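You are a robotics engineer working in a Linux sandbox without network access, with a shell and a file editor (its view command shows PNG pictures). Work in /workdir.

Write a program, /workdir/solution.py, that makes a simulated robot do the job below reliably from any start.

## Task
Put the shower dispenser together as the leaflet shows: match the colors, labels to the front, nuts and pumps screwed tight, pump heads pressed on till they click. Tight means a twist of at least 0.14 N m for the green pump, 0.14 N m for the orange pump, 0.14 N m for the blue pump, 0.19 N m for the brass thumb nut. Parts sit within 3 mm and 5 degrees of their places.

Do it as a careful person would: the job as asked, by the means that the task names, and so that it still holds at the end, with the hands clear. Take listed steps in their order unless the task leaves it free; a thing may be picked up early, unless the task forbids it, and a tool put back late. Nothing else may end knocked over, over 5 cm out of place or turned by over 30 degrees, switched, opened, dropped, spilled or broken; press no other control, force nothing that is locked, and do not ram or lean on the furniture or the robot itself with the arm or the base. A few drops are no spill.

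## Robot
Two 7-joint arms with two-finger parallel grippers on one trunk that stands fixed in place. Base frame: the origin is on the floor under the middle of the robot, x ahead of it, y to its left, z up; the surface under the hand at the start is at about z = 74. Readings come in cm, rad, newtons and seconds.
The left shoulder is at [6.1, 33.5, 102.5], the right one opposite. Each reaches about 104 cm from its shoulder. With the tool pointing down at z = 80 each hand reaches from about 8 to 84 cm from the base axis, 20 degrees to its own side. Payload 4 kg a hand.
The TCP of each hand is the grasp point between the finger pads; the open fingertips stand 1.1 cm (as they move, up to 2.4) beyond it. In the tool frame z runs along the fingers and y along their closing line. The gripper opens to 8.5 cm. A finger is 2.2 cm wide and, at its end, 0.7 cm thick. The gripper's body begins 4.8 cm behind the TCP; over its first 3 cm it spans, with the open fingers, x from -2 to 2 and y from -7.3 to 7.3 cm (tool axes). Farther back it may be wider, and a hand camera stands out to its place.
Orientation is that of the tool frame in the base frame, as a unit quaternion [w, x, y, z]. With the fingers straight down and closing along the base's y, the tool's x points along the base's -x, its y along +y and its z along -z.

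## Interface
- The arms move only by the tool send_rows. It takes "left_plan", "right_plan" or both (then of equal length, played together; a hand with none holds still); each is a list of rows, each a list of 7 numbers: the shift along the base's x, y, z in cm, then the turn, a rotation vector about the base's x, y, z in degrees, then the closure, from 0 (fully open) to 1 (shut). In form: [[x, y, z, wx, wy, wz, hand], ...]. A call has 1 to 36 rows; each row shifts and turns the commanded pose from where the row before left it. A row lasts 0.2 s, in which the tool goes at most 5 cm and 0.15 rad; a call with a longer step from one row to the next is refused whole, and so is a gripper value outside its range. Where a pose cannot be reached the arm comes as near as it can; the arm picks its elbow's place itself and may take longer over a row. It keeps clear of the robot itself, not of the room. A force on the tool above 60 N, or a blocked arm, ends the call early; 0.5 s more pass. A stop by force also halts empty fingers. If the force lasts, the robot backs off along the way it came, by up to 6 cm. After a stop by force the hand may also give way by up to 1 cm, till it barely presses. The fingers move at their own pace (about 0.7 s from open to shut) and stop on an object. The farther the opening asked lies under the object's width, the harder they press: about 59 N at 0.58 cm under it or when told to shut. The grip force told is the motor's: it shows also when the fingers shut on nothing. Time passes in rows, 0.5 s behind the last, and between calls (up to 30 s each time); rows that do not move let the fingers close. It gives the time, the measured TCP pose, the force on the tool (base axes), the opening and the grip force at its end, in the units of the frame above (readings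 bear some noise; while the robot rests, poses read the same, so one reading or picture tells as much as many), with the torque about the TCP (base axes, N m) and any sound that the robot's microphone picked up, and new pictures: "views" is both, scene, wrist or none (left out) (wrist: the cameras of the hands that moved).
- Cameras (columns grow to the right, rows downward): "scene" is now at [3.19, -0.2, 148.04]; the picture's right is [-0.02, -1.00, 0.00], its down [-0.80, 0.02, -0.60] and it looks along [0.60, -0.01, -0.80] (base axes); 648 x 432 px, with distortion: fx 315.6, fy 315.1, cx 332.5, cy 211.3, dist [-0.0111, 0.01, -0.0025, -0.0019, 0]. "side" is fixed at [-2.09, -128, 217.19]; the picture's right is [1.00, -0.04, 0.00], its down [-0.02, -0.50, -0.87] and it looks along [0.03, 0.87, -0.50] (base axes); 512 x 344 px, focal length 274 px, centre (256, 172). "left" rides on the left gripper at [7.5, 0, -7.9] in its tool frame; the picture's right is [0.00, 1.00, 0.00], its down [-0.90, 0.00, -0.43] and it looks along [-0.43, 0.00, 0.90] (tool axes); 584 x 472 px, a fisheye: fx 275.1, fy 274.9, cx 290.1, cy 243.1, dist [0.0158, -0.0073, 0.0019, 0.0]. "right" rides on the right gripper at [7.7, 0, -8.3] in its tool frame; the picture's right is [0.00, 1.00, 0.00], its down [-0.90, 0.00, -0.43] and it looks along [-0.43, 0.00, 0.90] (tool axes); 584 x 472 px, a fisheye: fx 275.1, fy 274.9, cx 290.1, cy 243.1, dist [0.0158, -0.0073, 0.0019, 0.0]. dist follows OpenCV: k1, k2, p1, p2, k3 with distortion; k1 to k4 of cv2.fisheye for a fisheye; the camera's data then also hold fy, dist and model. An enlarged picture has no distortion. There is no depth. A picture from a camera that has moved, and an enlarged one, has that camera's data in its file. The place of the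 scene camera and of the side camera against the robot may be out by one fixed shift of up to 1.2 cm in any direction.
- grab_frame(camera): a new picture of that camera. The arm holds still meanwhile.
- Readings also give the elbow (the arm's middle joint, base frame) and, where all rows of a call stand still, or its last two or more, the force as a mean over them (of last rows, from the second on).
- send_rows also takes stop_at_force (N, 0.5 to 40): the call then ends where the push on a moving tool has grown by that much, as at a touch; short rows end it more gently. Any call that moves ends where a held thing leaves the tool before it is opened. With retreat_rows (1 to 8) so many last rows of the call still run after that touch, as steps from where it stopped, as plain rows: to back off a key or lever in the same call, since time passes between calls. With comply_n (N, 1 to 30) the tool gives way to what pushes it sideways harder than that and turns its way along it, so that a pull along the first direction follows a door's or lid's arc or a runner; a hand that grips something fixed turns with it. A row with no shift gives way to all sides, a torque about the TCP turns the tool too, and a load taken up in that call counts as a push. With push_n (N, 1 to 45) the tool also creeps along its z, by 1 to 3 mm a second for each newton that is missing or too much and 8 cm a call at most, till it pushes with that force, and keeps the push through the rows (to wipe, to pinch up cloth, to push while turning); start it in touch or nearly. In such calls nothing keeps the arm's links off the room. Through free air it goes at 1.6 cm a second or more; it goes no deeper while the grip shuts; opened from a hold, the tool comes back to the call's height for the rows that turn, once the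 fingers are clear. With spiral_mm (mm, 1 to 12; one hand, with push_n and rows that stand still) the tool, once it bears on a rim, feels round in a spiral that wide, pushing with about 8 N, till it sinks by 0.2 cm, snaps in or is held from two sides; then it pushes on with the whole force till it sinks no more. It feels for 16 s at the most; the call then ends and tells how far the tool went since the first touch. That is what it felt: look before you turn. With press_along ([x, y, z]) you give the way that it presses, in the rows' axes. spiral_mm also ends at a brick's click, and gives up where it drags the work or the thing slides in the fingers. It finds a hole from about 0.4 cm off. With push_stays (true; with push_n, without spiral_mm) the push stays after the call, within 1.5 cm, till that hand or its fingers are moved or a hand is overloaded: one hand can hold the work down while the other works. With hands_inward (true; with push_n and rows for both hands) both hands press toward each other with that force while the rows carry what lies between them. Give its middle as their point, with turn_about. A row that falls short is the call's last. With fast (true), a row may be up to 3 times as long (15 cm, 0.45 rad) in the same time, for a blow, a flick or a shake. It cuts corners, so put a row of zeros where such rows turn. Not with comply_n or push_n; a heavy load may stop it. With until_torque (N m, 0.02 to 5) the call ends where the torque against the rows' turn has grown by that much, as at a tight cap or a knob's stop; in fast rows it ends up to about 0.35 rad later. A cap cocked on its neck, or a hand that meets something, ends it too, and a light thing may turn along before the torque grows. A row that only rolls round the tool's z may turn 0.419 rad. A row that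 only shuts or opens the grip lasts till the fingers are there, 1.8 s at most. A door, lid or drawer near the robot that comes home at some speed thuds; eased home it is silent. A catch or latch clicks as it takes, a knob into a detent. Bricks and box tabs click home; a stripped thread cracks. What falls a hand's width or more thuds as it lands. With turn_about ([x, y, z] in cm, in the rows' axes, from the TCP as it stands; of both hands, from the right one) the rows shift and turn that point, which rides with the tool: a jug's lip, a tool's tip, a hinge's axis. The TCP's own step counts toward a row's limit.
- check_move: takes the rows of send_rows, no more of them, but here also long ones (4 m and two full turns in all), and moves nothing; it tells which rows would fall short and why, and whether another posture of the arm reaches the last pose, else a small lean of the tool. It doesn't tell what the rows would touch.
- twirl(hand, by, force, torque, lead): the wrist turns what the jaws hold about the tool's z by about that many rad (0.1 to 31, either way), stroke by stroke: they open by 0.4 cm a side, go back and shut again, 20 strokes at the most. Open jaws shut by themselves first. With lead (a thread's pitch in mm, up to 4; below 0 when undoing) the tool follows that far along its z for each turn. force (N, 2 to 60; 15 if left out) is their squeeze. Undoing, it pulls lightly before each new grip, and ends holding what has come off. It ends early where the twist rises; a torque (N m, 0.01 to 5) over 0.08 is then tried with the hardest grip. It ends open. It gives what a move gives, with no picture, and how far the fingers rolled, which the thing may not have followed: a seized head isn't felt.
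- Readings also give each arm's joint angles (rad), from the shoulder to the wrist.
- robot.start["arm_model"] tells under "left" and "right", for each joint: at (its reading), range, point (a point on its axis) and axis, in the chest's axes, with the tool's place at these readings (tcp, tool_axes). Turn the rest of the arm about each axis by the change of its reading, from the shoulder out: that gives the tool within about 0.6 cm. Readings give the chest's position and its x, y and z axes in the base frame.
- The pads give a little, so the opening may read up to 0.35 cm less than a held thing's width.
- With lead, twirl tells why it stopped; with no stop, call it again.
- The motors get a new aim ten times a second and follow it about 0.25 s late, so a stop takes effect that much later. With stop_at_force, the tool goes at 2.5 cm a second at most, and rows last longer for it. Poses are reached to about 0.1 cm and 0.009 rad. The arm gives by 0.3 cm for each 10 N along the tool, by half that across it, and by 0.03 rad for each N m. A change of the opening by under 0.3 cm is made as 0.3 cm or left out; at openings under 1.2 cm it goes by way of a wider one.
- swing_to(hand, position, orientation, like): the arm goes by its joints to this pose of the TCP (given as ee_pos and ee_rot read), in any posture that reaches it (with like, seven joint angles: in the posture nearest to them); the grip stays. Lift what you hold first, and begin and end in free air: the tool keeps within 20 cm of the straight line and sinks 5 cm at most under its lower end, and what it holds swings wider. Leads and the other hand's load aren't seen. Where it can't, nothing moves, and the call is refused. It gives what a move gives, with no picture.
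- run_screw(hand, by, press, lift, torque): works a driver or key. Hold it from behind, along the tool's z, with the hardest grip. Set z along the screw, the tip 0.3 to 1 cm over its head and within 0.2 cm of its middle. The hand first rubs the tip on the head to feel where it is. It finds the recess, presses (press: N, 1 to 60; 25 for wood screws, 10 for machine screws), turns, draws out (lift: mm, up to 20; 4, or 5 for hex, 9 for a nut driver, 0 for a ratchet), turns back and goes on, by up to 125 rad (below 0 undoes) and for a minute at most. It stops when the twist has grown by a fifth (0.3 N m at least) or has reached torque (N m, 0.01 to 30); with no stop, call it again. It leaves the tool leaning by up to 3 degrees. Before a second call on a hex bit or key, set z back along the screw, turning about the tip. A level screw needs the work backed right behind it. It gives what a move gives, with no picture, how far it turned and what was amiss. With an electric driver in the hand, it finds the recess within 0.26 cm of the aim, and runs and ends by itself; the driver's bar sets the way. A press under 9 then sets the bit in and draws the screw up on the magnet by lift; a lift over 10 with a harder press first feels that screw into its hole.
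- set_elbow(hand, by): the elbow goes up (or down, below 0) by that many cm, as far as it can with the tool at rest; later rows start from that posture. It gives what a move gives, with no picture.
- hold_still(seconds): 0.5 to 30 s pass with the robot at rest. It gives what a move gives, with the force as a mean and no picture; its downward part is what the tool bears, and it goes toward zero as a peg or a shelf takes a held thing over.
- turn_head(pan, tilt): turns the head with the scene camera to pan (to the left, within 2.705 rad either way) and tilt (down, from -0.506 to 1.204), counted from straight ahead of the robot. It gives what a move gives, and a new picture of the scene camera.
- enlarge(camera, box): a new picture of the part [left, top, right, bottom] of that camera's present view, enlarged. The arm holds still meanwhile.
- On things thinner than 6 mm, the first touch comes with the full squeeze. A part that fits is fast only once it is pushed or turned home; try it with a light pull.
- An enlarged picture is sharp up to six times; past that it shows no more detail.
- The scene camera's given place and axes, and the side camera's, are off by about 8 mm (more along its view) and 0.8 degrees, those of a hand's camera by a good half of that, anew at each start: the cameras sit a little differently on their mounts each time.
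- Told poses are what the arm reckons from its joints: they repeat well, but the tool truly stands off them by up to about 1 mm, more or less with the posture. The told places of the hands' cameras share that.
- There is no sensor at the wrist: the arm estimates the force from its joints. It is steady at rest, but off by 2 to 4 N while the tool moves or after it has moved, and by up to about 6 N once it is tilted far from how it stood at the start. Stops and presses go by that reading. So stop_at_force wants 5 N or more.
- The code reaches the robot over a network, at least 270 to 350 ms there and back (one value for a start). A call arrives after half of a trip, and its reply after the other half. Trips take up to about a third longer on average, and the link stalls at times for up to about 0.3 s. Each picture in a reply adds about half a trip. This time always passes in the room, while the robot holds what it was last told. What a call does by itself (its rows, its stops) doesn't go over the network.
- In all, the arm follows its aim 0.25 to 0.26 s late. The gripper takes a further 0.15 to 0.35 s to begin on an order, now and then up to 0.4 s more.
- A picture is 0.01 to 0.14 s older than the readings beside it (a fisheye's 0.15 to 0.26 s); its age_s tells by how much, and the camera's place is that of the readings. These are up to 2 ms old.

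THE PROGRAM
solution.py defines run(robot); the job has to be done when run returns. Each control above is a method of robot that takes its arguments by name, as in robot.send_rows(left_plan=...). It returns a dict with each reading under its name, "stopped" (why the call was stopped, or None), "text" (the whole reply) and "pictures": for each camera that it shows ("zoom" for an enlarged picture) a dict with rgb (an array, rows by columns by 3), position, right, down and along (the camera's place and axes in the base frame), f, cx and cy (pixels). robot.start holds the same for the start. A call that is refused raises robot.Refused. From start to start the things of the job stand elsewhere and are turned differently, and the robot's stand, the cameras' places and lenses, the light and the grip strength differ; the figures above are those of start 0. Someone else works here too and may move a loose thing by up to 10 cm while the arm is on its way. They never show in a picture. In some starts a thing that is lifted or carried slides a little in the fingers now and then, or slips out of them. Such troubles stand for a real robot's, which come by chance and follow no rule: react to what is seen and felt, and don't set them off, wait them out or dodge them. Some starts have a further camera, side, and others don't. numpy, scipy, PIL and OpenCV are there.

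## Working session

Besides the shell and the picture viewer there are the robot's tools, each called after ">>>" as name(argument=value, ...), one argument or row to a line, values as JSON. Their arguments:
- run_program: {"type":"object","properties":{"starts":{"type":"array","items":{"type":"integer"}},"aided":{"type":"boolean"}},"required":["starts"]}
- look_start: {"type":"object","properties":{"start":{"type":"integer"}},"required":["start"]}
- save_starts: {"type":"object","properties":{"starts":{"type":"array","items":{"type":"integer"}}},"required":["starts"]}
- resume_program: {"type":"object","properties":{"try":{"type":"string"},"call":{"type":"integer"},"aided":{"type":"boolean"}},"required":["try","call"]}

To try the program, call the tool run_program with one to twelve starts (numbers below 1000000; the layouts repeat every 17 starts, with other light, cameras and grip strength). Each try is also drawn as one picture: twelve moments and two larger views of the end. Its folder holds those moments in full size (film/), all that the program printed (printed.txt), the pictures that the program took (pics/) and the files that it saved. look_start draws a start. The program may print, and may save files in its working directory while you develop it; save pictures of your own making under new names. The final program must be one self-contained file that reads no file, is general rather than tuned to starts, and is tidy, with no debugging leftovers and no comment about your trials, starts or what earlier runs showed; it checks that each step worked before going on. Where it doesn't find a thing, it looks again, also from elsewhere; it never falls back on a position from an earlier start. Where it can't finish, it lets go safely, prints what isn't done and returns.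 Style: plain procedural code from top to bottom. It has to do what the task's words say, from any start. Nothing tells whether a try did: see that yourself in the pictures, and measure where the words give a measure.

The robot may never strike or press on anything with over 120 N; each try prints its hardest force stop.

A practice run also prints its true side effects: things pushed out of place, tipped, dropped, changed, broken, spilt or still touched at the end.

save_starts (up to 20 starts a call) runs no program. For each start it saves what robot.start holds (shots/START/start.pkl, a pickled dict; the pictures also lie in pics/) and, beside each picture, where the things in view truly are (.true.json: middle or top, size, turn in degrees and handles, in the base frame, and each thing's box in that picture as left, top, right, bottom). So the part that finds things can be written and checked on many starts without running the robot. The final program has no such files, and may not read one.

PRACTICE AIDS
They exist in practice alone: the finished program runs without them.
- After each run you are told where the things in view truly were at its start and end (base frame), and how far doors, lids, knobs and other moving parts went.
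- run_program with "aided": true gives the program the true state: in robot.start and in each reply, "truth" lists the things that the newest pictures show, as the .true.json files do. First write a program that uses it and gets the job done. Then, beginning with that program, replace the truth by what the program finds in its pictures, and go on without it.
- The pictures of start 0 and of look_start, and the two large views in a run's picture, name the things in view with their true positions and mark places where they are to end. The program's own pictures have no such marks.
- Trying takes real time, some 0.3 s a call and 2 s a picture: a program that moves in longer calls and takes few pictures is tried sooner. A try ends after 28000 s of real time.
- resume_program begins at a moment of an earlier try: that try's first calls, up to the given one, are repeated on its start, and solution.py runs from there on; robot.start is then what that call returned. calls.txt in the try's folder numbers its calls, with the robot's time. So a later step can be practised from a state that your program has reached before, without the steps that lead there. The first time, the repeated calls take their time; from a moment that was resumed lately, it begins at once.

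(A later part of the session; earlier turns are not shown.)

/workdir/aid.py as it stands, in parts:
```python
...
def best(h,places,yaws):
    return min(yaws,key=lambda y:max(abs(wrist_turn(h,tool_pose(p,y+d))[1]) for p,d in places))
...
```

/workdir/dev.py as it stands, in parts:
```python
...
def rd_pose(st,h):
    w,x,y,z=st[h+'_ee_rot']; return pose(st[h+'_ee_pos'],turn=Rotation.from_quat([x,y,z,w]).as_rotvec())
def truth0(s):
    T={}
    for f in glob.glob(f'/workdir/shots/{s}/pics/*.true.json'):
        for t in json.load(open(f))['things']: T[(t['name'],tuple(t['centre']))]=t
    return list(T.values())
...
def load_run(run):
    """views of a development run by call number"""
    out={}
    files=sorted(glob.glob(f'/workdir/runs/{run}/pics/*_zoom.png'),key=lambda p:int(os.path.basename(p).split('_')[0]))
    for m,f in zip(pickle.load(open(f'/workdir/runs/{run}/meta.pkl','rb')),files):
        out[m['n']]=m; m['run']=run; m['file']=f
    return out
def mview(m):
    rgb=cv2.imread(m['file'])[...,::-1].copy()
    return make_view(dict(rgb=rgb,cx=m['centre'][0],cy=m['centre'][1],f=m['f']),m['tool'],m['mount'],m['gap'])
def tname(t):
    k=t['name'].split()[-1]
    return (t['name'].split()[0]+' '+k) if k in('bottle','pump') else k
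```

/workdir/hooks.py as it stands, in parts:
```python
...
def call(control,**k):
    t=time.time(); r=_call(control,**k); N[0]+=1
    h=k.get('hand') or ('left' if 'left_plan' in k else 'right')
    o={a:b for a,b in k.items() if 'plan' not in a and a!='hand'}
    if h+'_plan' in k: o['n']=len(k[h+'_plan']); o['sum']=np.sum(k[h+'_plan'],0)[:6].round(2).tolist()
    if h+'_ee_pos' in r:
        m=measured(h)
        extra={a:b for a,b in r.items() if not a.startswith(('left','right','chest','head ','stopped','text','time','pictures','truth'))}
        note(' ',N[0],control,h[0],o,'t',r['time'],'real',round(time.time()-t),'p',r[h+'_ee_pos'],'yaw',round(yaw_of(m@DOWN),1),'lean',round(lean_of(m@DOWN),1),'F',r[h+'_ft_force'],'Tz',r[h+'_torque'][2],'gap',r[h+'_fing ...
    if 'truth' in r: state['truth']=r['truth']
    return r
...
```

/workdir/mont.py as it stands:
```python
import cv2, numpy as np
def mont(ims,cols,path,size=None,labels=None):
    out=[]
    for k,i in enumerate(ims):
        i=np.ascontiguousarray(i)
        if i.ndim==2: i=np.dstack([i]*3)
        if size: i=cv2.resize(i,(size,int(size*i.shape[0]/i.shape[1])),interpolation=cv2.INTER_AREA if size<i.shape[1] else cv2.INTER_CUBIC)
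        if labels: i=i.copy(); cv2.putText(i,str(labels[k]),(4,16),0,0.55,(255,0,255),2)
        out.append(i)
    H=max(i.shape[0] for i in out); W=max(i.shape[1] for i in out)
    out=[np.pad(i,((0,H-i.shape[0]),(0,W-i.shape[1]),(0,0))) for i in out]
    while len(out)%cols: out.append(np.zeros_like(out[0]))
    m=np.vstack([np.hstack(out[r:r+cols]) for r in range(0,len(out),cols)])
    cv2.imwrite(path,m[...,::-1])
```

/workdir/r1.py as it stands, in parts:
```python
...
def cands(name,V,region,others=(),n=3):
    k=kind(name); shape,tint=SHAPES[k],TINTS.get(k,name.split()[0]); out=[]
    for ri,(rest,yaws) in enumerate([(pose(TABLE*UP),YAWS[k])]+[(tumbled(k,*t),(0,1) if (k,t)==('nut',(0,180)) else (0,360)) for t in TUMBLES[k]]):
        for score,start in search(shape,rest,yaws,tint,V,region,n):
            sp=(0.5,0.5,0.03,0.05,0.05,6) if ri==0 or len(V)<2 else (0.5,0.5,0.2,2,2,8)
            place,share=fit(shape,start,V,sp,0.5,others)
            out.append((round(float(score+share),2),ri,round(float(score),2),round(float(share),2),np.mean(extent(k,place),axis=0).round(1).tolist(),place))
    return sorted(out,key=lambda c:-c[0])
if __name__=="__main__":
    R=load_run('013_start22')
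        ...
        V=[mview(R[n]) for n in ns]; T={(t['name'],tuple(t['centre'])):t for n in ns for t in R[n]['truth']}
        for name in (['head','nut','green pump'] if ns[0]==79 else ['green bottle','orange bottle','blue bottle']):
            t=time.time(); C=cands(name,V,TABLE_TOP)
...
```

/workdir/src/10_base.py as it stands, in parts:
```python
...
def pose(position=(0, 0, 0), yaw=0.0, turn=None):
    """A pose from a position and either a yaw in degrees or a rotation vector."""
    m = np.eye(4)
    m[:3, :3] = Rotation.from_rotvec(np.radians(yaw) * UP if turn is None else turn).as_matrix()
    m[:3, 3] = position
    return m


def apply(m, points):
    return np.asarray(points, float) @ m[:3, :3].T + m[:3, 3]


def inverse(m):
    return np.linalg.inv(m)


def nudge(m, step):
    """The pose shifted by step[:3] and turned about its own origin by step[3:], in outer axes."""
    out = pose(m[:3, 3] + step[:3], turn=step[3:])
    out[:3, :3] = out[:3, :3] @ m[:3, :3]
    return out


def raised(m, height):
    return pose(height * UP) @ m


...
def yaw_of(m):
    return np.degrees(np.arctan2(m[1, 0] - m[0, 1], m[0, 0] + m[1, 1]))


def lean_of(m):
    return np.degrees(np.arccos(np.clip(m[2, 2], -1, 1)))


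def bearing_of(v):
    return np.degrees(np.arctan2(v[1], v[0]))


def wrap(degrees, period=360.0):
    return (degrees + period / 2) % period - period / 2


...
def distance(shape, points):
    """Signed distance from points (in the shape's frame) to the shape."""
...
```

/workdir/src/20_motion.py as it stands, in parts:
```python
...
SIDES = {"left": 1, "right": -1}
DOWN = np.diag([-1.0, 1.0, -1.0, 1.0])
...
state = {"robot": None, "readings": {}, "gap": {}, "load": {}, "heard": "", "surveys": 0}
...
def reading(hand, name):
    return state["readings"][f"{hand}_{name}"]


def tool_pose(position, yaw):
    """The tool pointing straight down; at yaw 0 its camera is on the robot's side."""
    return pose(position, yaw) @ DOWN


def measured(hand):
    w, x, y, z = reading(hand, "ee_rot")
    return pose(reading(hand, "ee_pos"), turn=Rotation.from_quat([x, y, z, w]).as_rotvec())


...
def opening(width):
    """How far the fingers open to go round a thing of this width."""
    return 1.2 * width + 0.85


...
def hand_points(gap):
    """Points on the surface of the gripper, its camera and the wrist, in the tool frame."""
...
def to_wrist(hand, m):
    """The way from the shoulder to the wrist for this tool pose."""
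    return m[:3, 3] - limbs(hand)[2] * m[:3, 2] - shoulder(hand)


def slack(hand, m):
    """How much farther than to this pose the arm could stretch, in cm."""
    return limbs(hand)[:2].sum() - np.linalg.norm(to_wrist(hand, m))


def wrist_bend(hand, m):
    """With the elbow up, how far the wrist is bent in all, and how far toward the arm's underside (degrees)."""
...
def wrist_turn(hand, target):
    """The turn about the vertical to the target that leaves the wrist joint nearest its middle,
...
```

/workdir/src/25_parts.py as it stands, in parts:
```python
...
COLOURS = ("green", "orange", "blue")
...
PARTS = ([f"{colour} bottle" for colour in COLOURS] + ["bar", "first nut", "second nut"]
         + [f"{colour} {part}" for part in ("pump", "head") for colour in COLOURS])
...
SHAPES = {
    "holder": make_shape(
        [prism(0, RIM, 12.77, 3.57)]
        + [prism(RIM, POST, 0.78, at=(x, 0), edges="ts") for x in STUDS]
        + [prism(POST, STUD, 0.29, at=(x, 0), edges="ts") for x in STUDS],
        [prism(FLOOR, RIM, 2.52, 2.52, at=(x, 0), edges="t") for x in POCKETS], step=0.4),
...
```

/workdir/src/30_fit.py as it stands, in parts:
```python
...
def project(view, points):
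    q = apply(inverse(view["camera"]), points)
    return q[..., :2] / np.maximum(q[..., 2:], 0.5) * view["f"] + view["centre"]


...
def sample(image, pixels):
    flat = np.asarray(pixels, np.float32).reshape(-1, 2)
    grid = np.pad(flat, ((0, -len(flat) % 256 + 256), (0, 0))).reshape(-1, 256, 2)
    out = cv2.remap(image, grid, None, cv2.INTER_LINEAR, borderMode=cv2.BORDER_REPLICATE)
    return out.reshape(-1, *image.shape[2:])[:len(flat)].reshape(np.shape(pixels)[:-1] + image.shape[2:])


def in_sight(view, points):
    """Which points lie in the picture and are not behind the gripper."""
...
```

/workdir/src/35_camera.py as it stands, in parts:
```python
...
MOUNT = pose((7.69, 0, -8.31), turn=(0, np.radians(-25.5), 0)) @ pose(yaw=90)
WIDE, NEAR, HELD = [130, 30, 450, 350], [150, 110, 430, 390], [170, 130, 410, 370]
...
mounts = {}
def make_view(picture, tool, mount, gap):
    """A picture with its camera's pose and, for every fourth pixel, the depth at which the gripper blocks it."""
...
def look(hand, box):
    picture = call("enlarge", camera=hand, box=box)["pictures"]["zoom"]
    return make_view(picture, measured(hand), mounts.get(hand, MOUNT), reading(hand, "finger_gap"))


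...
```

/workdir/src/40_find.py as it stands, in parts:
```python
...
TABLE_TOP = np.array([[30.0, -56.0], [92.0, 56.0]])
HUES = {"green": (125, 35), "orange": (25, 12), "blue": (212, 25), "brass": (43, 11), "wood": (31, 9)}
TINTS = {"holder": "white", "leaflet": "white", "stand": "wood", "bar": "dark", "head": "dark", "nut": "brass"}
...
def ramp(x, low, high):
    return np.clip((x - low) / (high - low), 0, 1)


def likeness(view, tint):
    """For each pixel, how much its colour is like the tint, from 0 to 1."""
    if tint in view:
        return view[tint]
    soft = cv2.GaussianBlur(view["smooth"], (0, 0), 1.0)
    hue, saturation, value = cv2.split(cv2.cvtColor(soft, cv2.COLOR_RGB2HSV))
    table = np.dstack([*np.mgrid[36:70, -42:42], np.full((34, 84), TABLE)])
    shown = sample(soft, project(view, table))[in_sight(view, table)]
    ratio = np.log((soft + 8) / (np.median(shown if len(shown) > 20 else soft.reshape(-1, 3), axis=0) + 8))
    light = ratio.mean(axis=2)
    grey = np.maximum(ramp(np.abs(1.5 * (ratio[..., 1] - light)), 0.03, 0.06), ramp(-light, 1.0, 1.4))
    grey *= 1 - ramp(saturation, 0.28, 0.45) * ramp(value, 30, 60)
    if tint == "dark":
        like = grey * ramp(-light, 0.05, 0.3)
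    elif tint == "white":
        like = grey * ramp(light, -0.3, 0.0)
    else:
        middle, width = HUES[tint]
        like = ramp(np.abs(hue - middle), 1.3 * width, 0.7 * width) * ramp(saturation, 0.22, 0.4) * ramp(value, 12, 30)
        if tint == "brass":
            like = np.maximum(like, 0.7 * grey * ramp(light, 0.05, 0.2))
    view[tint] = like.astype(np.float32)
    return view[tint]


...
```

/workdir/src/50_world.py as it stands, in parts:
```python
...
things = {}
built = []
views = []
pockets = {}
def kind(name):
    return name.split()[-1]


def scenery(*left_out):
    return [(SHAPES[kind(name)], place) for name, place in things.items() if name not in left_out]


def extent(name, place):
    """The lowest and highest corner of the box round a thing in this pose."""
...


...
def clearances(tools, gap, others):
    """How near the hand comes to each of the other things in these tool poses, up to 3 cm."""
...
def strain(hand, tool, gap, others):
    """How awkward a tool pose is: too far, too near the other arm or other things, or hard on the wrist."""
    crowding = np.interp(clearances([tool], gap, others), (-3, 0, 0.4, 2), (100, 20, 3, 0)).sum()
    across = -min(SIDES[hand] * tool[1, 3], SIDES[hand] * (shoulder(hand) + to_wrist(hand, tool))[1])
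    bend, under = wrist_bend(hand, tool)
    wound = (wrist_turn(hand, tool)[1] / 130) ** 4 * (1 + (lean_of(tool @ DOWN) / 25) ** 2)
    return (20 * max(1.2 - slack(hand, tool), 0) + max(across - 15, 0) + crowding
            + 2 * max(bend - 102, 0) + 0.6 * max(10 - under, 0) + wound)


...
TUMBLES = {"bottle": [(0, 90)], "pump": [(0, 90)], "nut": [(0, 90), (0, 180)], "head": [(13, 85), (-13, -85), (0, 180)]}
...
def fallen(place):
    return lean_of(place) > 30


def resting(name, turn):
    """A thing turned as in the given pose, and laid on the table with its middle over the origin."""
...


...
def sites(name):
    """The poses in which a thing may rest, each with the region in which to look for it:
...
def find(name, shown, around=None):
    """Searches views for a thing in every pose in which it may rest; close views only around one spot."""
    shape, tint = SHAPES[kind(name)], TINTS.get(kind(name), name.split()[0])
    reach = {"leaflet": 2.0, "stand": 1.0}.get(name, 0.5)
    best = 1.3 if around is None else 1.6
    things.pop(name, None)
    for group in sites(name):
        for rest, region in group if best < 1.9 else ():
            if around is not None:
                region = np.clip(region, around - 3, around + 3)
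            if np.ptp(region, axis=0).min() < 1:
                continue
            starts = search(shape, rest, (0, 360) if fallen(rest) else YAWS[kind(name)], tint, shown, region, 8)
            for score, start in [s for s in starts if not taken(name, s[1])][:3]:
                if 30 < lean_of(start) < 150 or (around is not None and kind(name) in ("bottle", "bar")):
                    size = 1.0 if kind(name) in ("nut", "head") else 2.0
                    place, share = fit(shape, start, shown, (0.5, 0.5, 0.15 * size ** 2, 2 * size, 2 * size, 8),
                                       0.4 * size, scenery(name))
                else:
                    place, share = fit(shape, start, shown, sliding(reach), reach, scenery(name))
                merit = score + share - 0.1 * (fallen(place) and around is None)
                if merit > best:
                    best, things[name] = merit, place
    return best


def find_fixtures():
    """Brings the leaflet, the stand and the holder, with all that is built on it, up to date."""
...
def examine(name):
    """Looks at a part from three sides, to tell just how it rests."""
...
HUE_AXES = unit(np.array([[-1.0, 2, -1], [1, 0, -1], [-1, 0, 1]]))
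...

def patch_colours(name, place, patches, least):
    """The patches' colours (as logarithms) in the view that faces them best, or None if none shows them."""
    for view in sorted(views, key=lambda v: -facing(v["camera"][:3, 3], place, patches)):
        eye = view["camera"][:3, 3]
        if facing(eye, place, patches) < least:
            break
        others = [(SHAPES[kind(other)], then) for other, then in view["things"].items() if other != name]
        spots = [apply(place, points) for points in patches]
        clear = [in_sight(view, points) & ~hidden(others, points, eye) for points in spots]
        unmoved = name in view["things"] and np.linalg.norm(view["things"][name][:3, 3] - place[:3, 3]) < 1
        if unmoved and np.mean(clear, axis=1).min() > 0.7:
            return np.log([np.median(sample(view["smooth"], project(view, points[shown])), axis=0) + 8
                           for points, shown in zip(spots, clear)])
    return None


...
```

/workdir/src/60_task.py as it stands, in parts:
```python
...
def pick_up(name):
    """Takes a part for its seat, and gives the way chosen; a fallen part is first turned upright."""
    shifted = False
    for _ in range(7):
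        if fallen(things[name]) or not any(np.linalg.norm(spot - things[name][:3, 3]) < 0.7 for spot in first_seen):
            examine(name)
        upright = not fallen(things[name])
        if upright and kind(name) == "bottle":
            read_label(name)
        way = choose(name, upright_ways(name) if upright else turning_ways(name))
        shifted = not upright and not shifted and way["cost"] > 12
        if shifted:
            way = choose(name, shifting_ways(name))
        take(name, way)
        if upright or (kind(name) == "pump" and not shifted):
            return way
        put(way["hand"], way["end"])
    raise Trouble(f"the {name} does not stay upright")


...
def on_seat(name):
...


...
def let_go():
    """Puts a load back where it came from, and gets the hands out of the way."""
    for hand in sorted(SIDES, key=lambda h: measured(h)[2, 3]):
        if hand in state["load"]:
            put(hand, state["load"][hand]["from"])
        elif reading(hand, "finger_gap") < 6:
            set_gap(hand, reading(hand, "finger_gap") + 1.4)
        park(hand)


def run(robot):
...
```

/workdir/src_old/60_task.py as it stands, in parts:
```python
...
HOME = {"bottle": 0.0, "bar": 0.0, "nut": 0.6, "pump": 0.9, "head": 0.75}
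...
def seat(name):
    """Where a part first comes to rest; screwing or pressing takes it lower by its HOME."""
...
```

```bash
cd /workdir; python3 - <<'E'
def sub(f,a,b):
    s=open(f).read(); assert s.count(a)==1,(f,a,s.count(a)); open(f,'w').write(s.replace(a,b))
sub('src/60_task.py','''        if fallen(things[name]) or not any(np.linalg.norm(spot - things[name][:3, 3]) < 0.7 for spot in first_seen):
            examine(name)
''','''        untouched = any(np.linalg.norm(spot - things[name][:3, 3]) < 0.7 for spot in first_seen)
        if fallen(things[name]) or not (untouched or on_seat(name)):
            examine(name)
''')
E
cat > fake.py <<'E'
from dev import *
import sys, dev
G=vars(dev)
class Fake:
    class Refused(Exception): pass
    def __init__(s,n):
        s.start=pickle.load(open(f'shots/{n}/start.pkl','rb')); s.r={k:v for k,v in s.start.items() if k!='pictures'}
        s.P={h:rd_pose(s.start,h) for h in SIDES}; s.t=0; s.pics=0; s.worst={'slack':(9,''),'room':(9,''),'j7':(0,''),'bend':(0,''),'under':(99,''),'table':(9,'')}; s.j={h:s.start[h+'_joint angles'][6] for h in SIDES}; s.job=''; s.way=None
    def reply(s,stop=None,**k):
        r=dict(s.r); s.r=r
        for h,m in s.P.items():
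            q=Rotation.from_matrix(m[:3,:3]).as_quat(); r[h+'_ee_pos']=m[:3,3].tolist(); r[h+'_ee_rot']=[q[3],*q[:3]]
            r[h+'_joint angles']=[0]*6+[s.j[h]]
        r['stopped']=stop; return dict(r,**k)
    def send_rows(s,stop_at_force=None,**k):
        (h,rows),=k.items(); h=h[:-5]; s.t+=0.8; assert 0<len(rows)<=36
        for row in rows:
            assert np.linalg.norm(row[:3])<=5 and np.radians(np.linalg.norm(row[3:6]))<=0.15,row
            s.t+=max(0.2,np.linalg.norm(row[:3])/2.5 if stop_at_force else 0)
            old=s.P[h]; s.P[h]=m=nudge(old,np.r_[row[:3],np.radians(row[3:6])])
            s.j[h]-=SIDES[h]*np.radians(wrap(yaw_of(m@DOWN)-yaw_of(old@DOWN))-(bearing_of(to_wrist(h,m))-bearing_of(to_wrist(h,old))))
            load=state['load'].get(h); gap=8.5*(1-row[6])
            if gap==0: gap=s.way['width']
            s.r[h+'_finger_gap']=gap
            if np.any(row[:6]):
                names=[n for n in things if n!=s.job]
                c=clearances([m],round(gap,1),scenery(s.job)) if names else [9]
                c=np.array([x+(0.5 if (kind(s.job),n) in(('pump','stand'),('nut','bar'),('pump','bar'),('bar','green bottle'),('bar','orange bottle'),('bar','blue bottle')) else 0) for x,n in zip(c,names or ['']) ]) if s.job else np.array(c)
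                W=s.worst; b=wrist_bend(h,m); hp=hand_points(round(gap,1))
                W['slack']=min(W['slack'],(round(slack(h,m),1),s.job)); W['room']=min(W['room'],(round(c.min(),1),s.job+'/'+(names[c.argmin()] if names else '')))
                W['j7']=max(W['j7'],(round(abs(np.degrees(s.j[h]))),s.job)); W['bend']=max(W['bend'],(round(b[0]),s.job)); W['under']=min(W['under'],(round(b[1]),s.job))
                W['table']=min(W['table'],(round(apply(m,hp[hp[:,2]<-3])[:,2].min()-74,1),s.job))
            if load and stop_at_force==7 and np.linalg.norm((m@load['inside'])[:2,3]-seat(s.job)[:2,3])<1 and (m@load['inside'])[2,3]<seat(s.job)[2,3]:
                s.P[h]=raised(m,seat(s.job)[2,3]-(m@load['inside'])[2,3]); return s.reply('force')
            if load and stop_at_force==6 and (low:=extent(s.job,m@load['inside'])[0,2])<74.1:
                s.P[h]=raised(m,74.1-low); return s.reply('force')
        s.r[h+'_torque']=[0,0,1.0*(row[6]==1)]
        if load and kind(s.job)=='head' and -0.4<rows[0][2]<-0.01 and not stop_at_force and len(rows)==3:
            s.P[h]=raised(s.P[h],-0.25); return s.reply(heard='snap' if (s.P[h]@load['inside'])[2,3]<seat(s.job)[2,3]-0.6 else '')
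        return s.reply()
    def swing_to(s,hand,position,orientation,like):
        s.P[hand]=tool_pose(position,180); s.j[hand]=0; s.t+=4; return s.reply()
    def twirl(s,hand,**k):
        s.P[hand]=raised(s.P[hand],-HOME[kind(s.job)]); return s.reply('tight')
ORIG=dict(G)
def go(n,p=0):
    R=Fake(n); things.clear(); built.clear(); views.clear(); pockets.clear(); mounts.clear(); state['load'].clear(); state['surveys']=0
    T={}; cnt={'nut':['first','second'],'head':list(COLOURS)}; rng=np.random.default_rng(n)
    for k,c,m in map(tpose,truth0(n)): T[(c+' ' if c else cnt[k].pop(0)+' ' if k in cnt else '')+k]=m
    T.setdefault('leaflet',pose((79,0,74),-90))
    def look(hand,box):
        R.pics+=1; f=275*584/(box[2]-box[0])*0.8; c=(292,292+(243-(box[1]+box[3])/2)*584/(box[2]-box[0]))
        return make_view(dict(rgb=np.zeros((584,584,3),np.uint8),f=f,cx=c[0],cy=c[1]),measured(hand),MOUNT,reading(hand,'finger_gap'))
    def find(name,*a): things[name]=T[name]; return 2.5
    def patch_colours(name,place,patches,least):
        if ORIG['patch_colours'](name,place,patches,least) is None: return None
        front=abs(wrap(yaw_of(place)-yaw_of(T[name] if np.linalg.norm(place[:2,3]-T[name][:2,3])<1 else T['holder'])))<20
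        return np.array([[1,1,1],[0,0,0]])*front if len(patches)==2 else np.vstack([HUE_AXES*front,np.zeros(3)])
    out=[]
    def take(name,way):
        R.way=way; a,b=things[name]@way['hold'],way['end']@way['hold']
        out.append(f"{way['hand'][0]}{lean_of(a@DOWN):.0f}>{lean_of(b@DOWN):.0f}({way['cost']:.0f})"); ORIG['take'](name,way)
    def put(hand,place): ORIG['put'](hand,place); T[R.job]=things[R.job]
    def install(name):
        R.job=name; out.append(f'| {name[0]}{kind(name)[:2]}')
        if kind(name) in TUMBLES and rng.random()<p:
            roll,tip=TUMBLES[kind(name)][rng.integers(len(TUMBLES[kind(name)]))]
            while True:
                m=pose((rng.uniform(36,74),rng.uniform(-45,45),0),rng.uniform(0,360))@resting(name,pose(turn=(0,np.radians(tip),0))@pose(yaw=roll))
                if min(distance(sh,apply(inverse(pl)@m,SHAPES[kind(name)]['points'])).min() for sh,pl in scenery(name))>1: break
            T[name]=things[name]=m; out.append(f'F{tip}@{m[0,3]:.0f},{m[1,3]:.0f}')
        ORIG['install'](name)
    G.update(look=look,find=find,find_mount=lambda v:(MOUNT,1),fit=lambda sh,st,*a,**k:(st,1),patch_colours=patch_colours,take=take,put=put,install=install)
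    t=time.time(); run(R)
    print(n,f'cpu {time.time()-t:.0f} t {R.t:.0f} pics {R.pics}',{k:(float(a),b) for k,(a,b) in R.worst.items()},'\n    ',' '.join(out),flush=True)
if __name__=="__main__":
  for n in map(int,sys.argv[2:]): go(n,float(sys.argv[1]))
E
(timeout 550 python3 fake.py 0 0 13 5 > o1.txt 2>&1 &  timeout 550 python3 fake.py 1 1 2 3 > o2.txt 2>&1; wait); cat o1.txt o2.txt
```

```text
The dispenser is together.
0 cpu 10 t 552 pics 53 {'slack': (1.0, 'blue head'), 'room': (0.4, 'blue head/blue pump'), 'j7': (144.0, 'orange head'), 'bend': (107.0, 'orange pump'), 'under': (11.0, 'second nut'), 'table': (5.8, 'second nut')} 
     | gbo r0>0(0) | obo l0>0(0) | bbo l0>0(0) | bba l0>0(1) | fnu l0>0(3) | snu r8>8(6) | gpu r0>0(4) | opu r0>0(3) | bpu r0>0(3) | ghe l0>0(0) | ohe r0>0(3) | bhe r0>0(1)
The dispenser is together.
13 cpu 9 t 577 pics 54 {'slack': (1.0, 'blue bottle'), 'room': (0.0, 'green head/bar'), 'j7': (178.0, 'orange head'), 'bend': (106.0, 'first nut'), 'under': (24.0, 'first nut'), 'table': (5.8, 'green head')} 
     | gbo r0>0(1) | obo l0>0(0) | bbo l0>0(3) | bba l0>0(32) | fnu r0>0(3) | snu r0>0(3) | gpu r0>0(3) | opu r0>0(3) | bpu r0>0(3) | ghe r8>8(9) | ohe r0>0(3) | bhe r0>0(1)
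The dispenser is together.
5 cpu 8 t 545 pics 53 {'slack': (1.0, 'green pump'), 'room': (0.4, 'blue head/blue pump'), 'j7': (143.0, ''), 'bend': (106.0, 'orange bottle'), 'under': (24.0, 'bar'), 'table': (6.0, 'blue head')} 
     | gbo l0>0(0) | obo l0>0(0) | bbo l0>0(0) | bba l0>0(1) | fnu r0>0(3) | snu r0>0(3) | gpu r0>0(3) | opu r0>0(3) | bpu r0>0(3) | ghe r0>0(0) | ohe r0>0(0) | bhe r0>0(0)
The dispenser is together.
1 cpu 19 t 1548 pics 142 {'slack': (1.0, 'first nut'), 'room': (-0.9, 'orange bottle/blue bottle'), 'j7': (155.0, ''), 'bend': (121.0, 'green bottle'), 'under': (6.0, 'orange head'), 'table': (1.9, 'orange head')} 
     | gbo F90@48,45 l36>54(5) l0>0(1) | obo F90@64,37 l15>15(40) l36>54(3) l0>0(1) | bbo F90@51,-39 r55>35(2) r0>0(0) | bba l0>0(1) | fnu F90@47,-25 r0>0(0) r55>35(4) r0>0(3) | snu F180@73,-31 r0>0(0) r55>35(2) r36>54(5) r0>0(3) | gpu F90@54,8 r30>30(20) l55>35(4) | opu F90@72,28 l0>0(3) l55>35(3) | bpu F90@46,26 l55>35(7) | ghe F85@46,17 l36>49(3) l0>0(0) | ohe F85@36,-23 r64>21(8) r0>0(1) | bhe F-85@51,19 l36>49(4) l0>0(0)
The dispenser is together.
2 cpu 21 t 1677 pics 157 {'slack': (1.0, 'blue bottle'), 'room': (0.4, 'blue head/blue pump'), 'j7': (146.0, ''), 'bend': (120.0, 'green bottle'), 'under': (7.0, 'green bottle'), 'table': (1.8, 'orange head')} 
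     | gbo F90@56,14 l0>0(0) l55>35(3) l0>0(0) | obo F90@45,13 l28>62(4) l0>0(1) | bbo F90@54,42 l36>54(3) r0>0(0) | bba l0>0(1) | fnu F180@54,17 l55>35(1) l0>0(0) l55>35(2) r0>0(6) | snu F180@44,35 l55>35(3) l0>0(0) l55>35(2) l0>0(3) | gpu F90@57,33 l0>0(0) l55>35(5) | opu F90@58,30 l0>0(0) l55>35(5) | bpu F90@39,-43 r55>35(7) | ghe F85@59,22 l0>0(0) l55>30(2) l0>0(0) | ohe F180@41,-43 r36>54(3) r0>0(0) r36>54(4) r0>0(0) | bhe F85@56,10 r36>49(8) l0>0(1)
The dispenser is together.
3 cpu 20 t 1680 pics 154 {'slack': (1.0, 'blue pump'), 'room': (-0.1, 'first nut/green head'), 'j7': (165.0, 'blue bottle'), 'bend': (124.0, 'orange bottle'), 'under': (8.0, 'green bottle'), 'table': (1.9, 'orange head')} 
     | gbo F90@51,30 l0>0(0) l55>35(3) l0>0(1) | obo F90@65,35 l55>35(3) l0>0(1) | bbo F90@76,6 l0>0(12) l55>35(3) l0>0(1) | bba l0>0(5) | fnu F90@62,-12 l15>15(43) l36>54(4) l0>0(3) | snu F90@47,23 l36>54(4) l0>0(5) | gpu F90@67,13 l15>15(6) l55>35(3) | opu F90@54,22 l0>0(1) l55>35(5) | bpu F90@67,-9 l0>0(5) l64>26(5) | ghe F85@46,32 l55>30(3) l0>0(0) | ohe F180@50,11 l64>26(8) l0>0(0) l55>35(2) l0>0(0) | bhe F85@64,8 l0>0(2) l55>30(3) l0>0(0)
```

```bash
cd /workdir; cat > f2.py <<'E'
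import fake, sys, traceback
from fake import *
S=fake.Fake.send_rows
seen=set()
def sr(s,stop_at_force=None,**k):
    r=S(s,stop_at_force,**k); h=list(k)[0][:-5]; b=wrist_bend(h,s.P[h])[0]
    if b>110 or s.worst['bend'][0]>112 and s.worst['bend'] not in seen:
        seen.add(s.worst['bend']); print(s.job,round(b),s.worst['bend'][0],[f.name for f in traceback.extract_stack()][-7:-3],s.P[h][:3,3].round(),round(lean_of(s.P[h]@DOWN)))
    return r
fake.Fake.send_rows=sr
go(1,1); go(3,1)
E
python3 f2.py | cut -c1-200; cat > f3.py <<'E'
import fake
from fake import *
o=G['choose']
def choose(name,ways):
    w=o(name,ways)
    if w['cost']>8:
        for p in (things[name],w['end']):
            t=p@w['hold']; print(name,w['hand'],t[:3,3].round(),'slack',round(slack(w['hand'],t),1),wrist_bend(w['hand'],t).round(),round(wrist_turn(w['hand'],t)[1]),{n:round(float(c),1) for n,c in zip([n for n in things if n!=name],clearances([t],opening(w['width']),scenery(name))) if c<2})
    return w
G['choose']=choose
go(13,0)
E
python3 f3.py | cut -c1-200
```

```text
green bottle 114 114 ['take', 'travel', 'fly', 'move'] [56. 43. 93.] 36
green bottle 68 121 ['put', 'travel', 'fly', 'move'] [56. 25. 98.] 54
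blue bottle 118 121 ['put', 'travel', 'fly', 'move'] [ 51. -18.  99.] 35
first nut 113 121 ['put', 'travel', 'fly', 'move'] [45. 12. 93.] 35
first nut 116 121 ['add_view', 'travel', 'park', 'move'] [ 45.  11. 108.] 31
second nut 114 121 ['put', 'travel', 'fly', 'move'] [46. 12. 93.] 34
second nut 116 121 ['add_view', 'travel', 'park', 'move'] [ 45.  11. 108.] 29
green pump 110 121 ['set_down', 'travel', 'fly', 'move'] [ 60.   1. 100.] 35
green pump 110 121 ['screw_tight', 'travel', 'park', 'move'] [ 60.   1. 108.] 34
The dispenser is together.
1 cpu 18 t 1548 pics 142 {'slack': (1.0, 'first nut'), 'room': (-0.9, 'orange bottle/blue bottle'), 'j7': (155.0, ''), 'bend': (121.0, 'green bottle'), 'under': (6.0, 'orange head'), 'table': (1.9, 'o
     | gbo F90@48,45 l36>54(5) l0>0(1) | obo F90@64,37 l15>15(40) l36>54(3) l0>0(1) | bbo F90@51,-39 r55>35(2) r0>0(0) | bba l0>0(1) | fnu F90@47,-25 r0>0(0) r55>35(4) r0>0(3) | snu F180@73,-31 r0>0(0
orange bottle 124 124 ['put', 'travel', 'fly', 'move'] [57. 36. 99.] 35
orange bottle 113 124 ['put', 'travel', 'fly', 'move'] [57. 36. 91.] 35
orange bottle 111 124 ['put', 'put', 'release', 'move'] [57. 36. 91.] 35
blue bottle 115 124 ['put', 'travel', 'fly', 'move'] [51. 24. 99.] 35
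blue head 113 124 ['put', 'travel', 'fly', 'move'] [57. 36. 95.] 30
The dispenser is together.
3 cpu 19 t 1680 pics 154 {'slack': (1.0, 'blue pump'), 'room': (-0.1, 'first nut/green head'), 'j7': (165.0, 'blue bottle'), 'bend': (124.0, 'orange bottle'), 'under': (8.0, 'green bottle'), 'table': 
     | gbo F90@51,30 l0>0(0) l55>35(3) l0>0(1) | obo F90@65,35 l55>35(3) l0>0(1) | bbo F90@76,6 l0>0(12) l55>35(3) l0>0(1) | bba l0>0(5) | fnu F90@62,-12 l15>15(43) l36>54(4) l0>0(3) | snu F90@47,23 l
bar left [46. -7. 76.] slack 17.1 [48. 48.] -40 {'holder': 1.1, 'orange bottle': -0.3, 'green bottle': 0.5}
bar left [55. -8. 88.] slack 7.5 [74. 74.] -49 {'orange bottle': 1.4}
green head right [ 54. -28.  77.] slack 21.3 [49. 49.] -34 {'stand': 1.8, 'holder': 1.6, 'bar': 0.5, 'second nut': 1.9}
green head right [55. -2. 93.] slack 9.2 [80. 79.] -53 {'green pump': 1.5}
The dispenser is together.
13 cpu 8 t 577 pics 54 {'slack': (1.0, 'blue bottle'), 'room': (0.0, 'green head/bar'), 'j7': (178.0, 'orange head'), 'bend': (106.0, 'first nut'), 'under': (24.0, 'first nut'), 'table': (5.8, 'green 
     | gbo r0>0(1) | obo l0>0(0) | bbo l0>0(3) | bba l0>0(32) | fnu r0>0(3) | snu r0>0(3) | gpu r0>0(3) | opu r0>0(3) | bpu r0>0(3) | ghe r8>8(9) | ohe r0>0(3) | bhe r0>0(1)
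```

```bash
cd /workdir; python3 - <<'E'
def sub(f,a,b):
    s=open(f).read(); assert s.count(a)==1,(f,a,s.count(a)); open(f,'w').write(s.replace(a,b))
sub('src/50_world.py','''    bend, under = wrist_bend(hand, tool)
    wound = (wrist_turn(hand, tool)[1] / 130) ** 4 * (1 + (lean_of(tool @ DOWN) / 25) ** 2)
''','''    lean = lean_of(tool @ DOWN)
    bend, under = wrist_bend(hand, raised(tool, 0.4 * lean))[0], wrist_bend(hand, tool)[1]
    wound = (wrist_turn(hand, tool)[1] / 130) ** 4 * (1 + (lean / 25) ** 2)
''')
sub('src/50_world.py','2 * max(bend - 102, 0)','max(bend - 104, 0)')
E
cat > r2.py <<'E'
from dev import *
import dev,sys
G=vars(dev)
def terr(name,T):
    if name not in things: return 'MISSING'
    c=extent(name,things[name]).mean(0); C=[t for t in T if tname(t)==(name if kind(name) in('bottle','pump') else kind(name))]
    if not C: return '?'
    t=min(C,key=lambda t:np.linalg.norm(np.array(t['centre'])-c)); d=np.linalg.norm((np.array(t['centre'])-c)[:2])
    return f"{d:.1f}"+(f"[{lean_of(things[name]):.0f}/{t['tilt']}]" if t['tilt']>3 or lean_of(things[name])>3 else '')
of=find
def find(name,*a):
    b=of(name,*a); M[name]=b; return b
G['find']=find
for run in sys.argv[1:]:
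    R=load_run(run); ns=[n for n,m in R.items() if m['tag'] in('survey','_run','add_view') and m['box']==WIDE]
    for k in range(0,len(ns)-5,6):
        if k and run[:3]!='013': break
        V=[mview(R[n]) for n in ns[k:k+6]]; T=[t for n in ns[k:k+6] for t in R[n]['truth']]
        things.clear(); views[:]=V; M={}; t=time.time()
        find_fixtures()
        for n in PARTS[1:]+PARTS[:1]: find(n,views)
        print(run,k,f'{time.time()-t:.0f}s',' '.join(f"{n[0]}{kind(n)[:2]} {M[n]:.2f}:{terr(n,T)}" for n in ['holder','stand']+PARTS),flush=True)
E
(timeout 570 python3 r2.py 012_start17 012_start18 012_start25 012_start30 013_start19 > o1.txt 2>&1 &  timeout 570 python3 r2.py 013_start20 013_start21 013_start22 > o2.txt 2>&1; wait); cat o1.txt o2.txt
```

```text
012_start17 0 44s hho 2.18:0.0 sst 1.57:0.1 gbo 1.95:0.0 obo 2.28:0.0 bbo 2.18:0.0 bba 2.54:0.1 fnu 2.33:0.1 snu 2.24:0.1 gpu 2.11:0.1 opu 1.74:0.1 bpu 2.16:0.0 ghe 2.27:0.2 ohe 2.26:0.1 bhe 2.21:0.1
012_start18 0 43s hho 2.01:0.0 sst 1.69:0.1 gbo 1.98:0.2 obo 2.27:0.1 bbo 2.05:0.2 bba 2.51:0.2 fnu 2.29:0.1 snu 2.20:0.1 gpu 2.02:0.0 opu 1.68:0.0 bpu 2.04:0.0 ghe 2.40:0.1 ohe 2.25:0.2 bhe 2.18:0.1
012_start25 0 41s hho 2.16:0.0 sst 1.53:0.1 gbo 2.09:0.1 obo 2.18:0.1 bbo 2.07:0.1 bba 2.36:0.1 fnu 2.48:0.1 snu 2.35:0.1 gpu 2.17:0.1 opu 1.80:0.1 bpu 2.13:0.1 ghe 2.28:0.1 ohe 2.24:0.2 bhe 2.24:0.2
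012_start30 0 41s hho 2.17:0.1 sst 1.80:0.2 gbo 2.10:0.2 obo 2.22:0.0 bbo 2.11:0.1 bba 2.45:0.1 fnu 2.31:0.1 snu 2.13:0.1 gpu 1.95:0.0 opu 1.65:0.0 bpu 2.05:0.1 ghe 2.21:0.1 ohe 2.11:0.1 bhe 2.10:0.1
013_start19 0 42s hho 1.98:0.1 sst 1.61:0.3 gbo 2.22:0.1 obo 2.24:0.1 bbo 2.17:0.1 bba 2.60:0.1 fnu 2.35:0.1 snu 2.23:0.0 gpu 2.10:0.1 opu 1.68:0.1 bpu 2.16:0.1 ghe 2.30:0.1 ohe 2.27:0.2 bhe 2.25:0.1
013_start20 0 43s hho 2.13:0.0 sst 1.70:0.2 gbo 2.05:0.0 obo 2.18:0.1 bbo 2.11:0.1 bba 2.46:0.0 fnu 2.38:0.1 snu 2.31:0.1 gpu 2.06:0.1 opu 1.67:0.1 bpu 2.00:0.1 ghe 2.22:0.1 ohe 2.19:0.2 bhe 2.17:0.1
013_start21 0 42s hho 2.11:0.0 sst 1.65:0.1 gbo 2.13:0.1 obo 2.25:0.0 bbo 2.11:0.2 bba 2.47:0.1 fnu 2.41:0.1 snu 2.29:0.1 gpu 2.02:0.0 opu 1.63:0.0 bpu 2.06:0.0 ghe 2.28:0.1 ohe 2.23:0.2 bhe 2.20:0.3
013_start22 0 41s hho 2.15:0.1 sst 1.73:0.3 gbo 2.06:0.0 obo 2.27:0.0 bbo 2.13:0.0 bba 2.59:0.0 fnu 2.30:0.1 snu 2.28:0.1 gpu 2.10:0.1 opu 1.71:3.4[88/0] bpu 2.13:0.2 ghe 2.29:0.0 ohe 2.29:0.1 bhe 2.27:0.1
013_start22 6 47s hho 2.16:0.1 sst 1.75:0.2 gbo 2.03:0.0 obo 2.22:0.0 bbo 2.14:0.1 bba 2.52:0.0 fnu 2.12:0.1[0/180] snu 1.49:16.8[91/180] gpu 2.03:0.1 opu 1.67:0.2 bpu 2.12:0.2 ghe 2.14:0.3[85/85] ohe 2.13:0.1[85/85] bhe 1.42:58.0[86/85]
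013_start22 12 49s hho 2.14:0.1 sst 1.73:0.1 gbo 2.26:0.2[91/90] obo 2.45:0.6[91/90] bbo 1.83:0.5[91/90] bba 2.47:0.1 fnu 2.16:0.1[0/180] snu 1.50:16.8[90/180] gpu 2.04:0.1 opu 1.70:0.2 bpu 2.12:0.2 ghe 2.14:0.1[86/85] ohe 2.14:0.3[85/85] bhe 1.48:59.1[85/85]
```

```bash
cd /workdir; cat > r3.py <<'E'
from dev import *
for run in ['012_start17','012_start18','012_start25','012_start30','013_start19','013_start20','013_start21','013_start22']:
    R=load_run(run); ns=[n for n,m in R.items() if m['tag']=='survey'][:6]; V=[mview(R[n]) for n in ns]
    th=[m for m in R.values() if m['tag']=='take'][0]['things']; out=[]
    a=np.linspace(0,6.28,12)
    for name,P in (('orange pump',np.c_[1.1*np.cos(a),1.1*np.sin(a),2.05+0*a]),('orange bottle',np.c_[1.7*np.cos(a),1.7*np.sin(a),10+0*a]),('stand',np.c_[np.tile([-7.5,-2.6,2.6,7.5],3),np.repeat([-1.5,0,1.5],4),10+0*a]),('first nut',np.c_[.8*np.cos(a),.8*np.sin(a),1.53+0*a]),('holder',np.c_[np.linspace(-9,9,12),-7+0*a,0*a])):
        H=[]
        for v in V:
            p=apply(th[name],P); ok=in_sight(v,p)
            if ok.sum()>6: H.append(np.median(cv2.cvtColor(sample(v['smooth'],project(v,p[ok]))[None],cv2.COLOR_RGB2HSV)[0],axis=0))
        H=np.array(H); out.append(f"{name[-6:]} h{H[:,0].min():.0f}-{H[:,0].max():.0f} s{H[:,1].min():.2f}-{H[:,1].max():.2f}")
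    print(run[4:],' | '.join(out))
E
python3 r3.py
```

```text
start17 e pump h20-31 s0.52-0.85 | bottle h24-29 s0.50-0.71 | stand h31-35 s0.34-0.36 | st nut h37-48 s0.32-0.88 | holder h146-162 s0.11-0.15
start18 e pump h18-29 s0.55-0.87 | bottle h20-24 s0.67-0.81 | stand h27-29 s0.44-0.47 | st nut h29-42 s0.45-0.83 | holder h40-59 s0.10-0.24
start25 e pump h20-32 s0.46-0.83 | bottle h20-27 s0.54-0.75 | stand h32-35 s0.34-0.37 | st nut h43-45 s0.86-0.87 | holder h144-156 s0.10-0.12
start30 e pump h28-30 s0.85-0.90 | bottle h21-25 s0.54-0.75 | stand h31-31 s0.47-0.47 | st nut h37-41 s0.64-0.89 | holder h49-85 s0.09-0.21
start19 e pump h19-30 s0.48-0.83 | bottle h20-30 s0.33-0.71 | stand h28-30 s0.34-0.39 | st nut h26-47 s0.18-0.85 | holder h156-165 s0.06-0.14
start20 e pump h19-31 s0.53-0.90 | bottle h21-28 s0.58-0.87 | stand h30-33 s0.46-0.49 | st nut h33-42 s0.63-0.89 | holder h35-67 s0.16-0.47
start21 e pump h19-31 s0.56-0.86 | bottle h21-24 s0.56-0.68 | stand h28-31 s0.36-0.39 | st nut h37-44 s0.67-0.85 | holder h147-163 s0.08-0.11
start22 e pump h26-29 s0.75-0.85 | bottle h20-25 s0.57-0.76 | stand h29-31 s0.42-0.43 | st nut h31-44 s0.34-0.89 | holder h91-103 s0.08-0.10
```

```bash
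cd /workdir; python3 - <<'E'
def sub(f,a,b):
    s=open(f).read(); assert s.count(a)==1,(f,a,s.count(a)); open(f,'w').write(s.replace(a,b))
f='src/40_find.py'
sub(f,'''HUES = {"green": (125, 35), "orange": (25, 12), "blue": (212, 25), "brass": (43, 11), "wood": (31, 9)}''',
'''# Each tint's hue, the spread of that hue, and its least saturation.
HUES = {"green": (125, 35, 0.3), "orange": (25, 12, 0.52), "blue": (212, 25, 0.3), "brass": (43, 11, 0.3),
        "wood": (31, 9, 0.28)}''')
sub(f,'''        middle, width = HUES[tint]
        like = ramp(np.abs(hue - middle), 1.3 * width, 0.7 * width) * ramp(saturation, 0.22, 0.4) * ramp(value, 12, 30)
''','''        middle, width, least = HUES[tint]
        like = ramp(np.abs(hue - middle), 1.3 * width, 0.7 * width) * ramp(saturation - least, -0.08, 0.1)
        like *= ramp(value, 12, 30)
''')
f='src/50_world.py'
sub(f,'''    for group in sites(name):
        for rest, region in group if best < 1.9 else ():''','''    for group, doubt in zip(sites(name), (0.0, 0.15)):
        for rest, region in group if best < 1.9 else ():''')
sub(f,'merit = score + share - 0.1 *','merit = score + share - doubt - 0.1 *')
E
(timeout 570 python3 r2.py 012_start17 012_start18 012_start25 012_start30 013_start19 > o1.txt 2>&1 &  timeout 570 python3 r2.py 013_start20 013_start21 013_start22 > o2.txt 2>&1; wait); cat o1.txt o2.txt | cut -d' ' -f1,2,6,7,10,11,16-40
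```

```text
012_start17 0 sst 1.61:0.1 obo 2.23:0.0 fnu 2.33:0.1 snu 2.24:0.1 gpu 2.11:0.1 opu 1.89:0.1 bpu 2.16:0.0 ghe 2.27:0.2 ohe 2.26:0.1 bhe 2.21:0.1
012_start18 0 sst 1.70:0.1 obo 2.31:0.1 fnu 2.29:0.1 snu 2.20:0.1 gpu 2.02:0.0 opu 1.92:0.0 bpu 2.04:0.0 ghe 2.40:0.1 ohe 2.25:0.2 bhe 2.18:0.1
012_start25 0 sst 1.57:0.1 obo 2.16:0.1 fnu 2.48:0.1 snu 2.35:0.1 gpu 2.17:0.1 opu 1.92:0.1 bpu 2.13:0.1 ghe 2.28:0.1 ohe 2.24:0.2 bhe 2.24:0.2
012_start30 0 sst 1.79:0.2 obo 2.18:0.0 fnu 2.31:0.1 snu 2.13:0.1 gpu 1.95:0.0 opu 1.85:0.0 bpu 2.05:0.1 ghe 2.21:0.1 ohe 2.11:0.1 bhe 2.10:0.1
013_start19 0 sst 1.64:0.3 obo 2.21:0.1 fnu 2.35:0.1 snu 2.23:0.0 gpu 2.10:0.1 opu 1.94:0.1 bpu 2.16:0.1 ghe 2.30:0.1 ohe 2.27:0.2 bhe 2.25:0.1
013_start20 0 sst 1.71:0.2 obo 2.15:0.1 fnu 2.38:0.1 snu 2.31:0.1 gpu 2.06:0.1 opu 1.91:0.1 bpu 2.00:0.1 ghe 2.22:0.1 ohe 2.19:0.2 bhe 2.17:0.1
013_start21 0 sst 1.67:0.1 obo 2.23:0.0 fnu 2.41:0.1 snu 2.29:0.1 gpu 2.02:0.0 opu 1.90:0.0 bpu 2.06:0.0 ghe 2.28:0.1 ohe 2.23:0.2 bhe 2.20:0.3
013_start22 0 sst 1.75:0.3 obo 2.22:0.0 fnu 2.30:0.1 snu 2.28:0.1 gpu 2.10:0.1 opu 1.95:0.1 bpu 2.13:0.2 ghe 2.29:0.0 ohe 2.29:0.1 bhe 2.27:0.1
013_start22 6 sst 1.77:0.2 obo 2.17:0.0 fnu 2.12:0.1[0/180] snu 1.49:16.8[91/180] gpu 2.03:0.1 opu 1.94:0.2 bpu 2.12:0.2 ghe 2.14:0.3[85/85] ohe 2.13:0.1[85/85] bhe 1.30:MISSING
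013_start22 12 sst 1.74:0.1 obo 2.33:0.6[91/90] fnu 2.16:0.1[0/180] snu 1.50:16.8[90/180] gpu 2.04:0.1 opu 1.97:0.2 bpu 2.12:0.2 ghe 2.14:0.1[86/85] ohe 2.14:0.3[85/85] bhe 1.40:40.7[86/85]
```

```bash
cd /workdir; cat > r4.py <<'E'
from dev import *
import r1,sys
for run in sys.argv[1:]:
    R=load_run(run)
    for n,m in R.items():
        name=m['job']
        if m['tag'] not in('take','drop') or kind(name) not in('nut','head'): continue
        v=mview(m)
        for t in m['truth']:
            if tname(t)!=kind(name) or t['centre'][2]<73: continue
            c=np.array(t['centre'])
            if not in_sight(v,c[None])[0] or (m['tag']=='take' and np.linalg.norm(c[:2]-m['tool'][:2,3])>2) or (m['tag']=='drop' and t['tilt']<5): continue
            C=r1.cands(name,[v],np.array([c[:2]-3,c[:2]+3]),n=2); best={}
            for x in C: best.setdefault(x[1],x)
            print(run[4:],n,m['tag'],kind(name),t['tilt'],' '.join(f"r{k}:{x[0]:.2f}({x[3]:.2f})" for k,x in best.items()),flush=True)
E
(timeout 570 python3 r4.py 013_start19 013_start20 > o1.txt 2>&1 &  timeout 570 python3 r4.py 013_start21 013_start22 > o2.txt 2>&1; wait); cat o1.txt o2.txt | sort -k4,5 | cut -c6-
```

```text
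19 25 take head 0 r3:1.88(0.73) r0:1.78(0.62) r1:1.57(0.47) r2:1.49(0.43)
19 32 take head 0 r0:1.63(0.49) r1:1.63(0.50) r3:1.58(0.55) r2:1.57(0.51)
20 25 take head 0 r0:1.97(0.86) r3:1.83(0.74) r2:1.26(0.25) r1:1.25(0.24)
20 32 take head 0 r3:1.86(0.67) r0:1.78(0.57) r1:1.41(0.36) r2:1.41(0.32)
20 39 take head 0 r0:1.91(0.85) r3:1.78(0.69) r1:1.47(0.42) r2:1.43(0.38)
21 26 take head 0 r0:2.02(0.87) r3:1.92(0.76) r1:1.50(0.42) r2:1.41(0.34)
21 33 take head 0 r0:2.07(0.88) r3:1.81(0.70) r1:1.43(0.35) r2:1.39(0.32)
21 40 take head 0 r0:2.02(0.84) r3:1.78(0.68) r1:1.43(0.41) r2:1.38(0.32)
22 25 take head 0 r0:2.10(0.87) r3:2.00(0.72) r2:1.56(0.45) r1:1.51(0.45)
22 32 take head 0 r0:2.03(0.88) r3:1.93(0.77) r2:1.58(0.46) r1:1.53(0.48)
22 39 take head 0 r3:2.04(0.75) r0:1.80(0.52) r1:1.53(0.46) r2:1.53(0.47)
19 36 drop head 180 r0:2.11(0.92) r2:1.82(0.64) r3:1.81(0.69) r1:1.70(0.60)
20 36 drop head 180 r3:2.00(0.99) r0:1.89(0.84) r2:1.86(0.69) r1:1.65(0.57)
19 29 drop head 85 r2:2.12(0.90) r1:1.70(0.73) r0:1.57(0.54) r3:1.53(0.50)
20 29 drop head 85 r2:2.21(0.98) r0:1.81(0.59) r3:1.80(0.65) r1:1.40(0.43)
20 36 drop head 85 r2:2.10(0.97) r3:1.68(0.58) r0:1.66(0.54) r1:1.47(0.47)
20 43 drop head 85 r0:1.79(0.66) r2:1.58(0.63) r3:1.53(0.46) r1:1.50(0.65)
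20 43 drop head 85 r1:2.01(0.95) r0:1.78(0.63) r2:1.75(0.74) r3:1.68(0.59)
21 30 drop head 85 r1:1.91(0.88) r0:1.89(0.86) r3:1.86(0.80) r2:1.70(0.65)
21 37 drop head 85 r1:1.98(0.83) r0:1.94(0.79) r2:1.85(0.68) r3:1.81(0.69)
21 37 drop head 85 r2:2.26(0.96) r3:1.78(0.61) r0:1.76(0.55) r1:1.58(0.54)
21 44 drop head 85 r1:1.97(0.90) r0:1.74(0.59) r3:1.66(0.58) r2:1.53(0.52)
21 44 drop head 85 r2:1.94(0.90) r0:1.88(0.71) r3:1.83(0.65) r1:1.78(0.70)
21 44 drop head 85 r2:1.98(0.79) r3:1.75(0.53) r0:1.63(0.42) r1:1.48(0.34)
22 36 drop head 85 r2:1.96(0.77) r3:1.91(0.77) r0:1.80(0.58) r1:1.74(0.74)
22 43 drop head 85 r2:2.09(0.92) r0:1.88(0.73) r3:1.79(0.60) r1:1.75(0.76)
22 43 drop head 85 r2:2.11(0.95) r0:1.86(0.63) r3:1.86(0.70) r1:1.81(0.71)
19 45 take nut 0 r0:1.94(0.86) r1:1.46(0.43) r2:1.38(0.44)
19 52 take nut 0 r0:2.18(0.87) r2:1.76(0.51) r1:1.67(0.45)
20 46 take nut 0 r0:2.19(0.86) r2:1.70(0.40) r1:1.62(0.38)
20 53 take nut 0 r0:2.16(0.86) r2:1.60(0.42) r1:1.58(0.43)
21 47 take nut 0 r0:2.27(0.96) r2:1.75(0.48) r1:1.51(0.31)
21 54 take nut 0 r0:2.18(0.86) r2:1.70(0.44) r1:1.52(0.32)
22 46 take nut 0 r0:2.20(0.90) r2:1.74(0.53) r1:1.65(0.47)
22 53 take nut 0 r0:2.18(0.88) r2:1.76(0.52) r1:1.61(0.43)
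20 57 drop nut 180 r2:2.17(0.93) r0:2.10(0.86) r1:1.96(0.80)
21 58 drop nut 180 r2:2.16(0.90) r0:2.09(0.81) r1:1.86(0.66)
22 57 drop nut 180 r0:2.02(0.77) r2:1.97(0.78) r1:1.85(0.64)
19 49 drop nut 90 r1:1.98(0.72) r0:1.88(0.68) r2:1.70(0.62)
19 56 drop nut 90 r1:1.85(0.78) r2:1.68(0.75) r0:1.61(0.71)
19 56 drop nut 90 r1:2.11(0.93) r0:1.84(0.74) r2:1.65(0.62)
21 51 drop nut 90 r1:2.11(0.80) r0:1.61(0.57) r2:1.51(0.59)
21 58 drop nut 90 r1:1.61(0.47) r0:1.55(0.58) r2:1.52(0.60)
```

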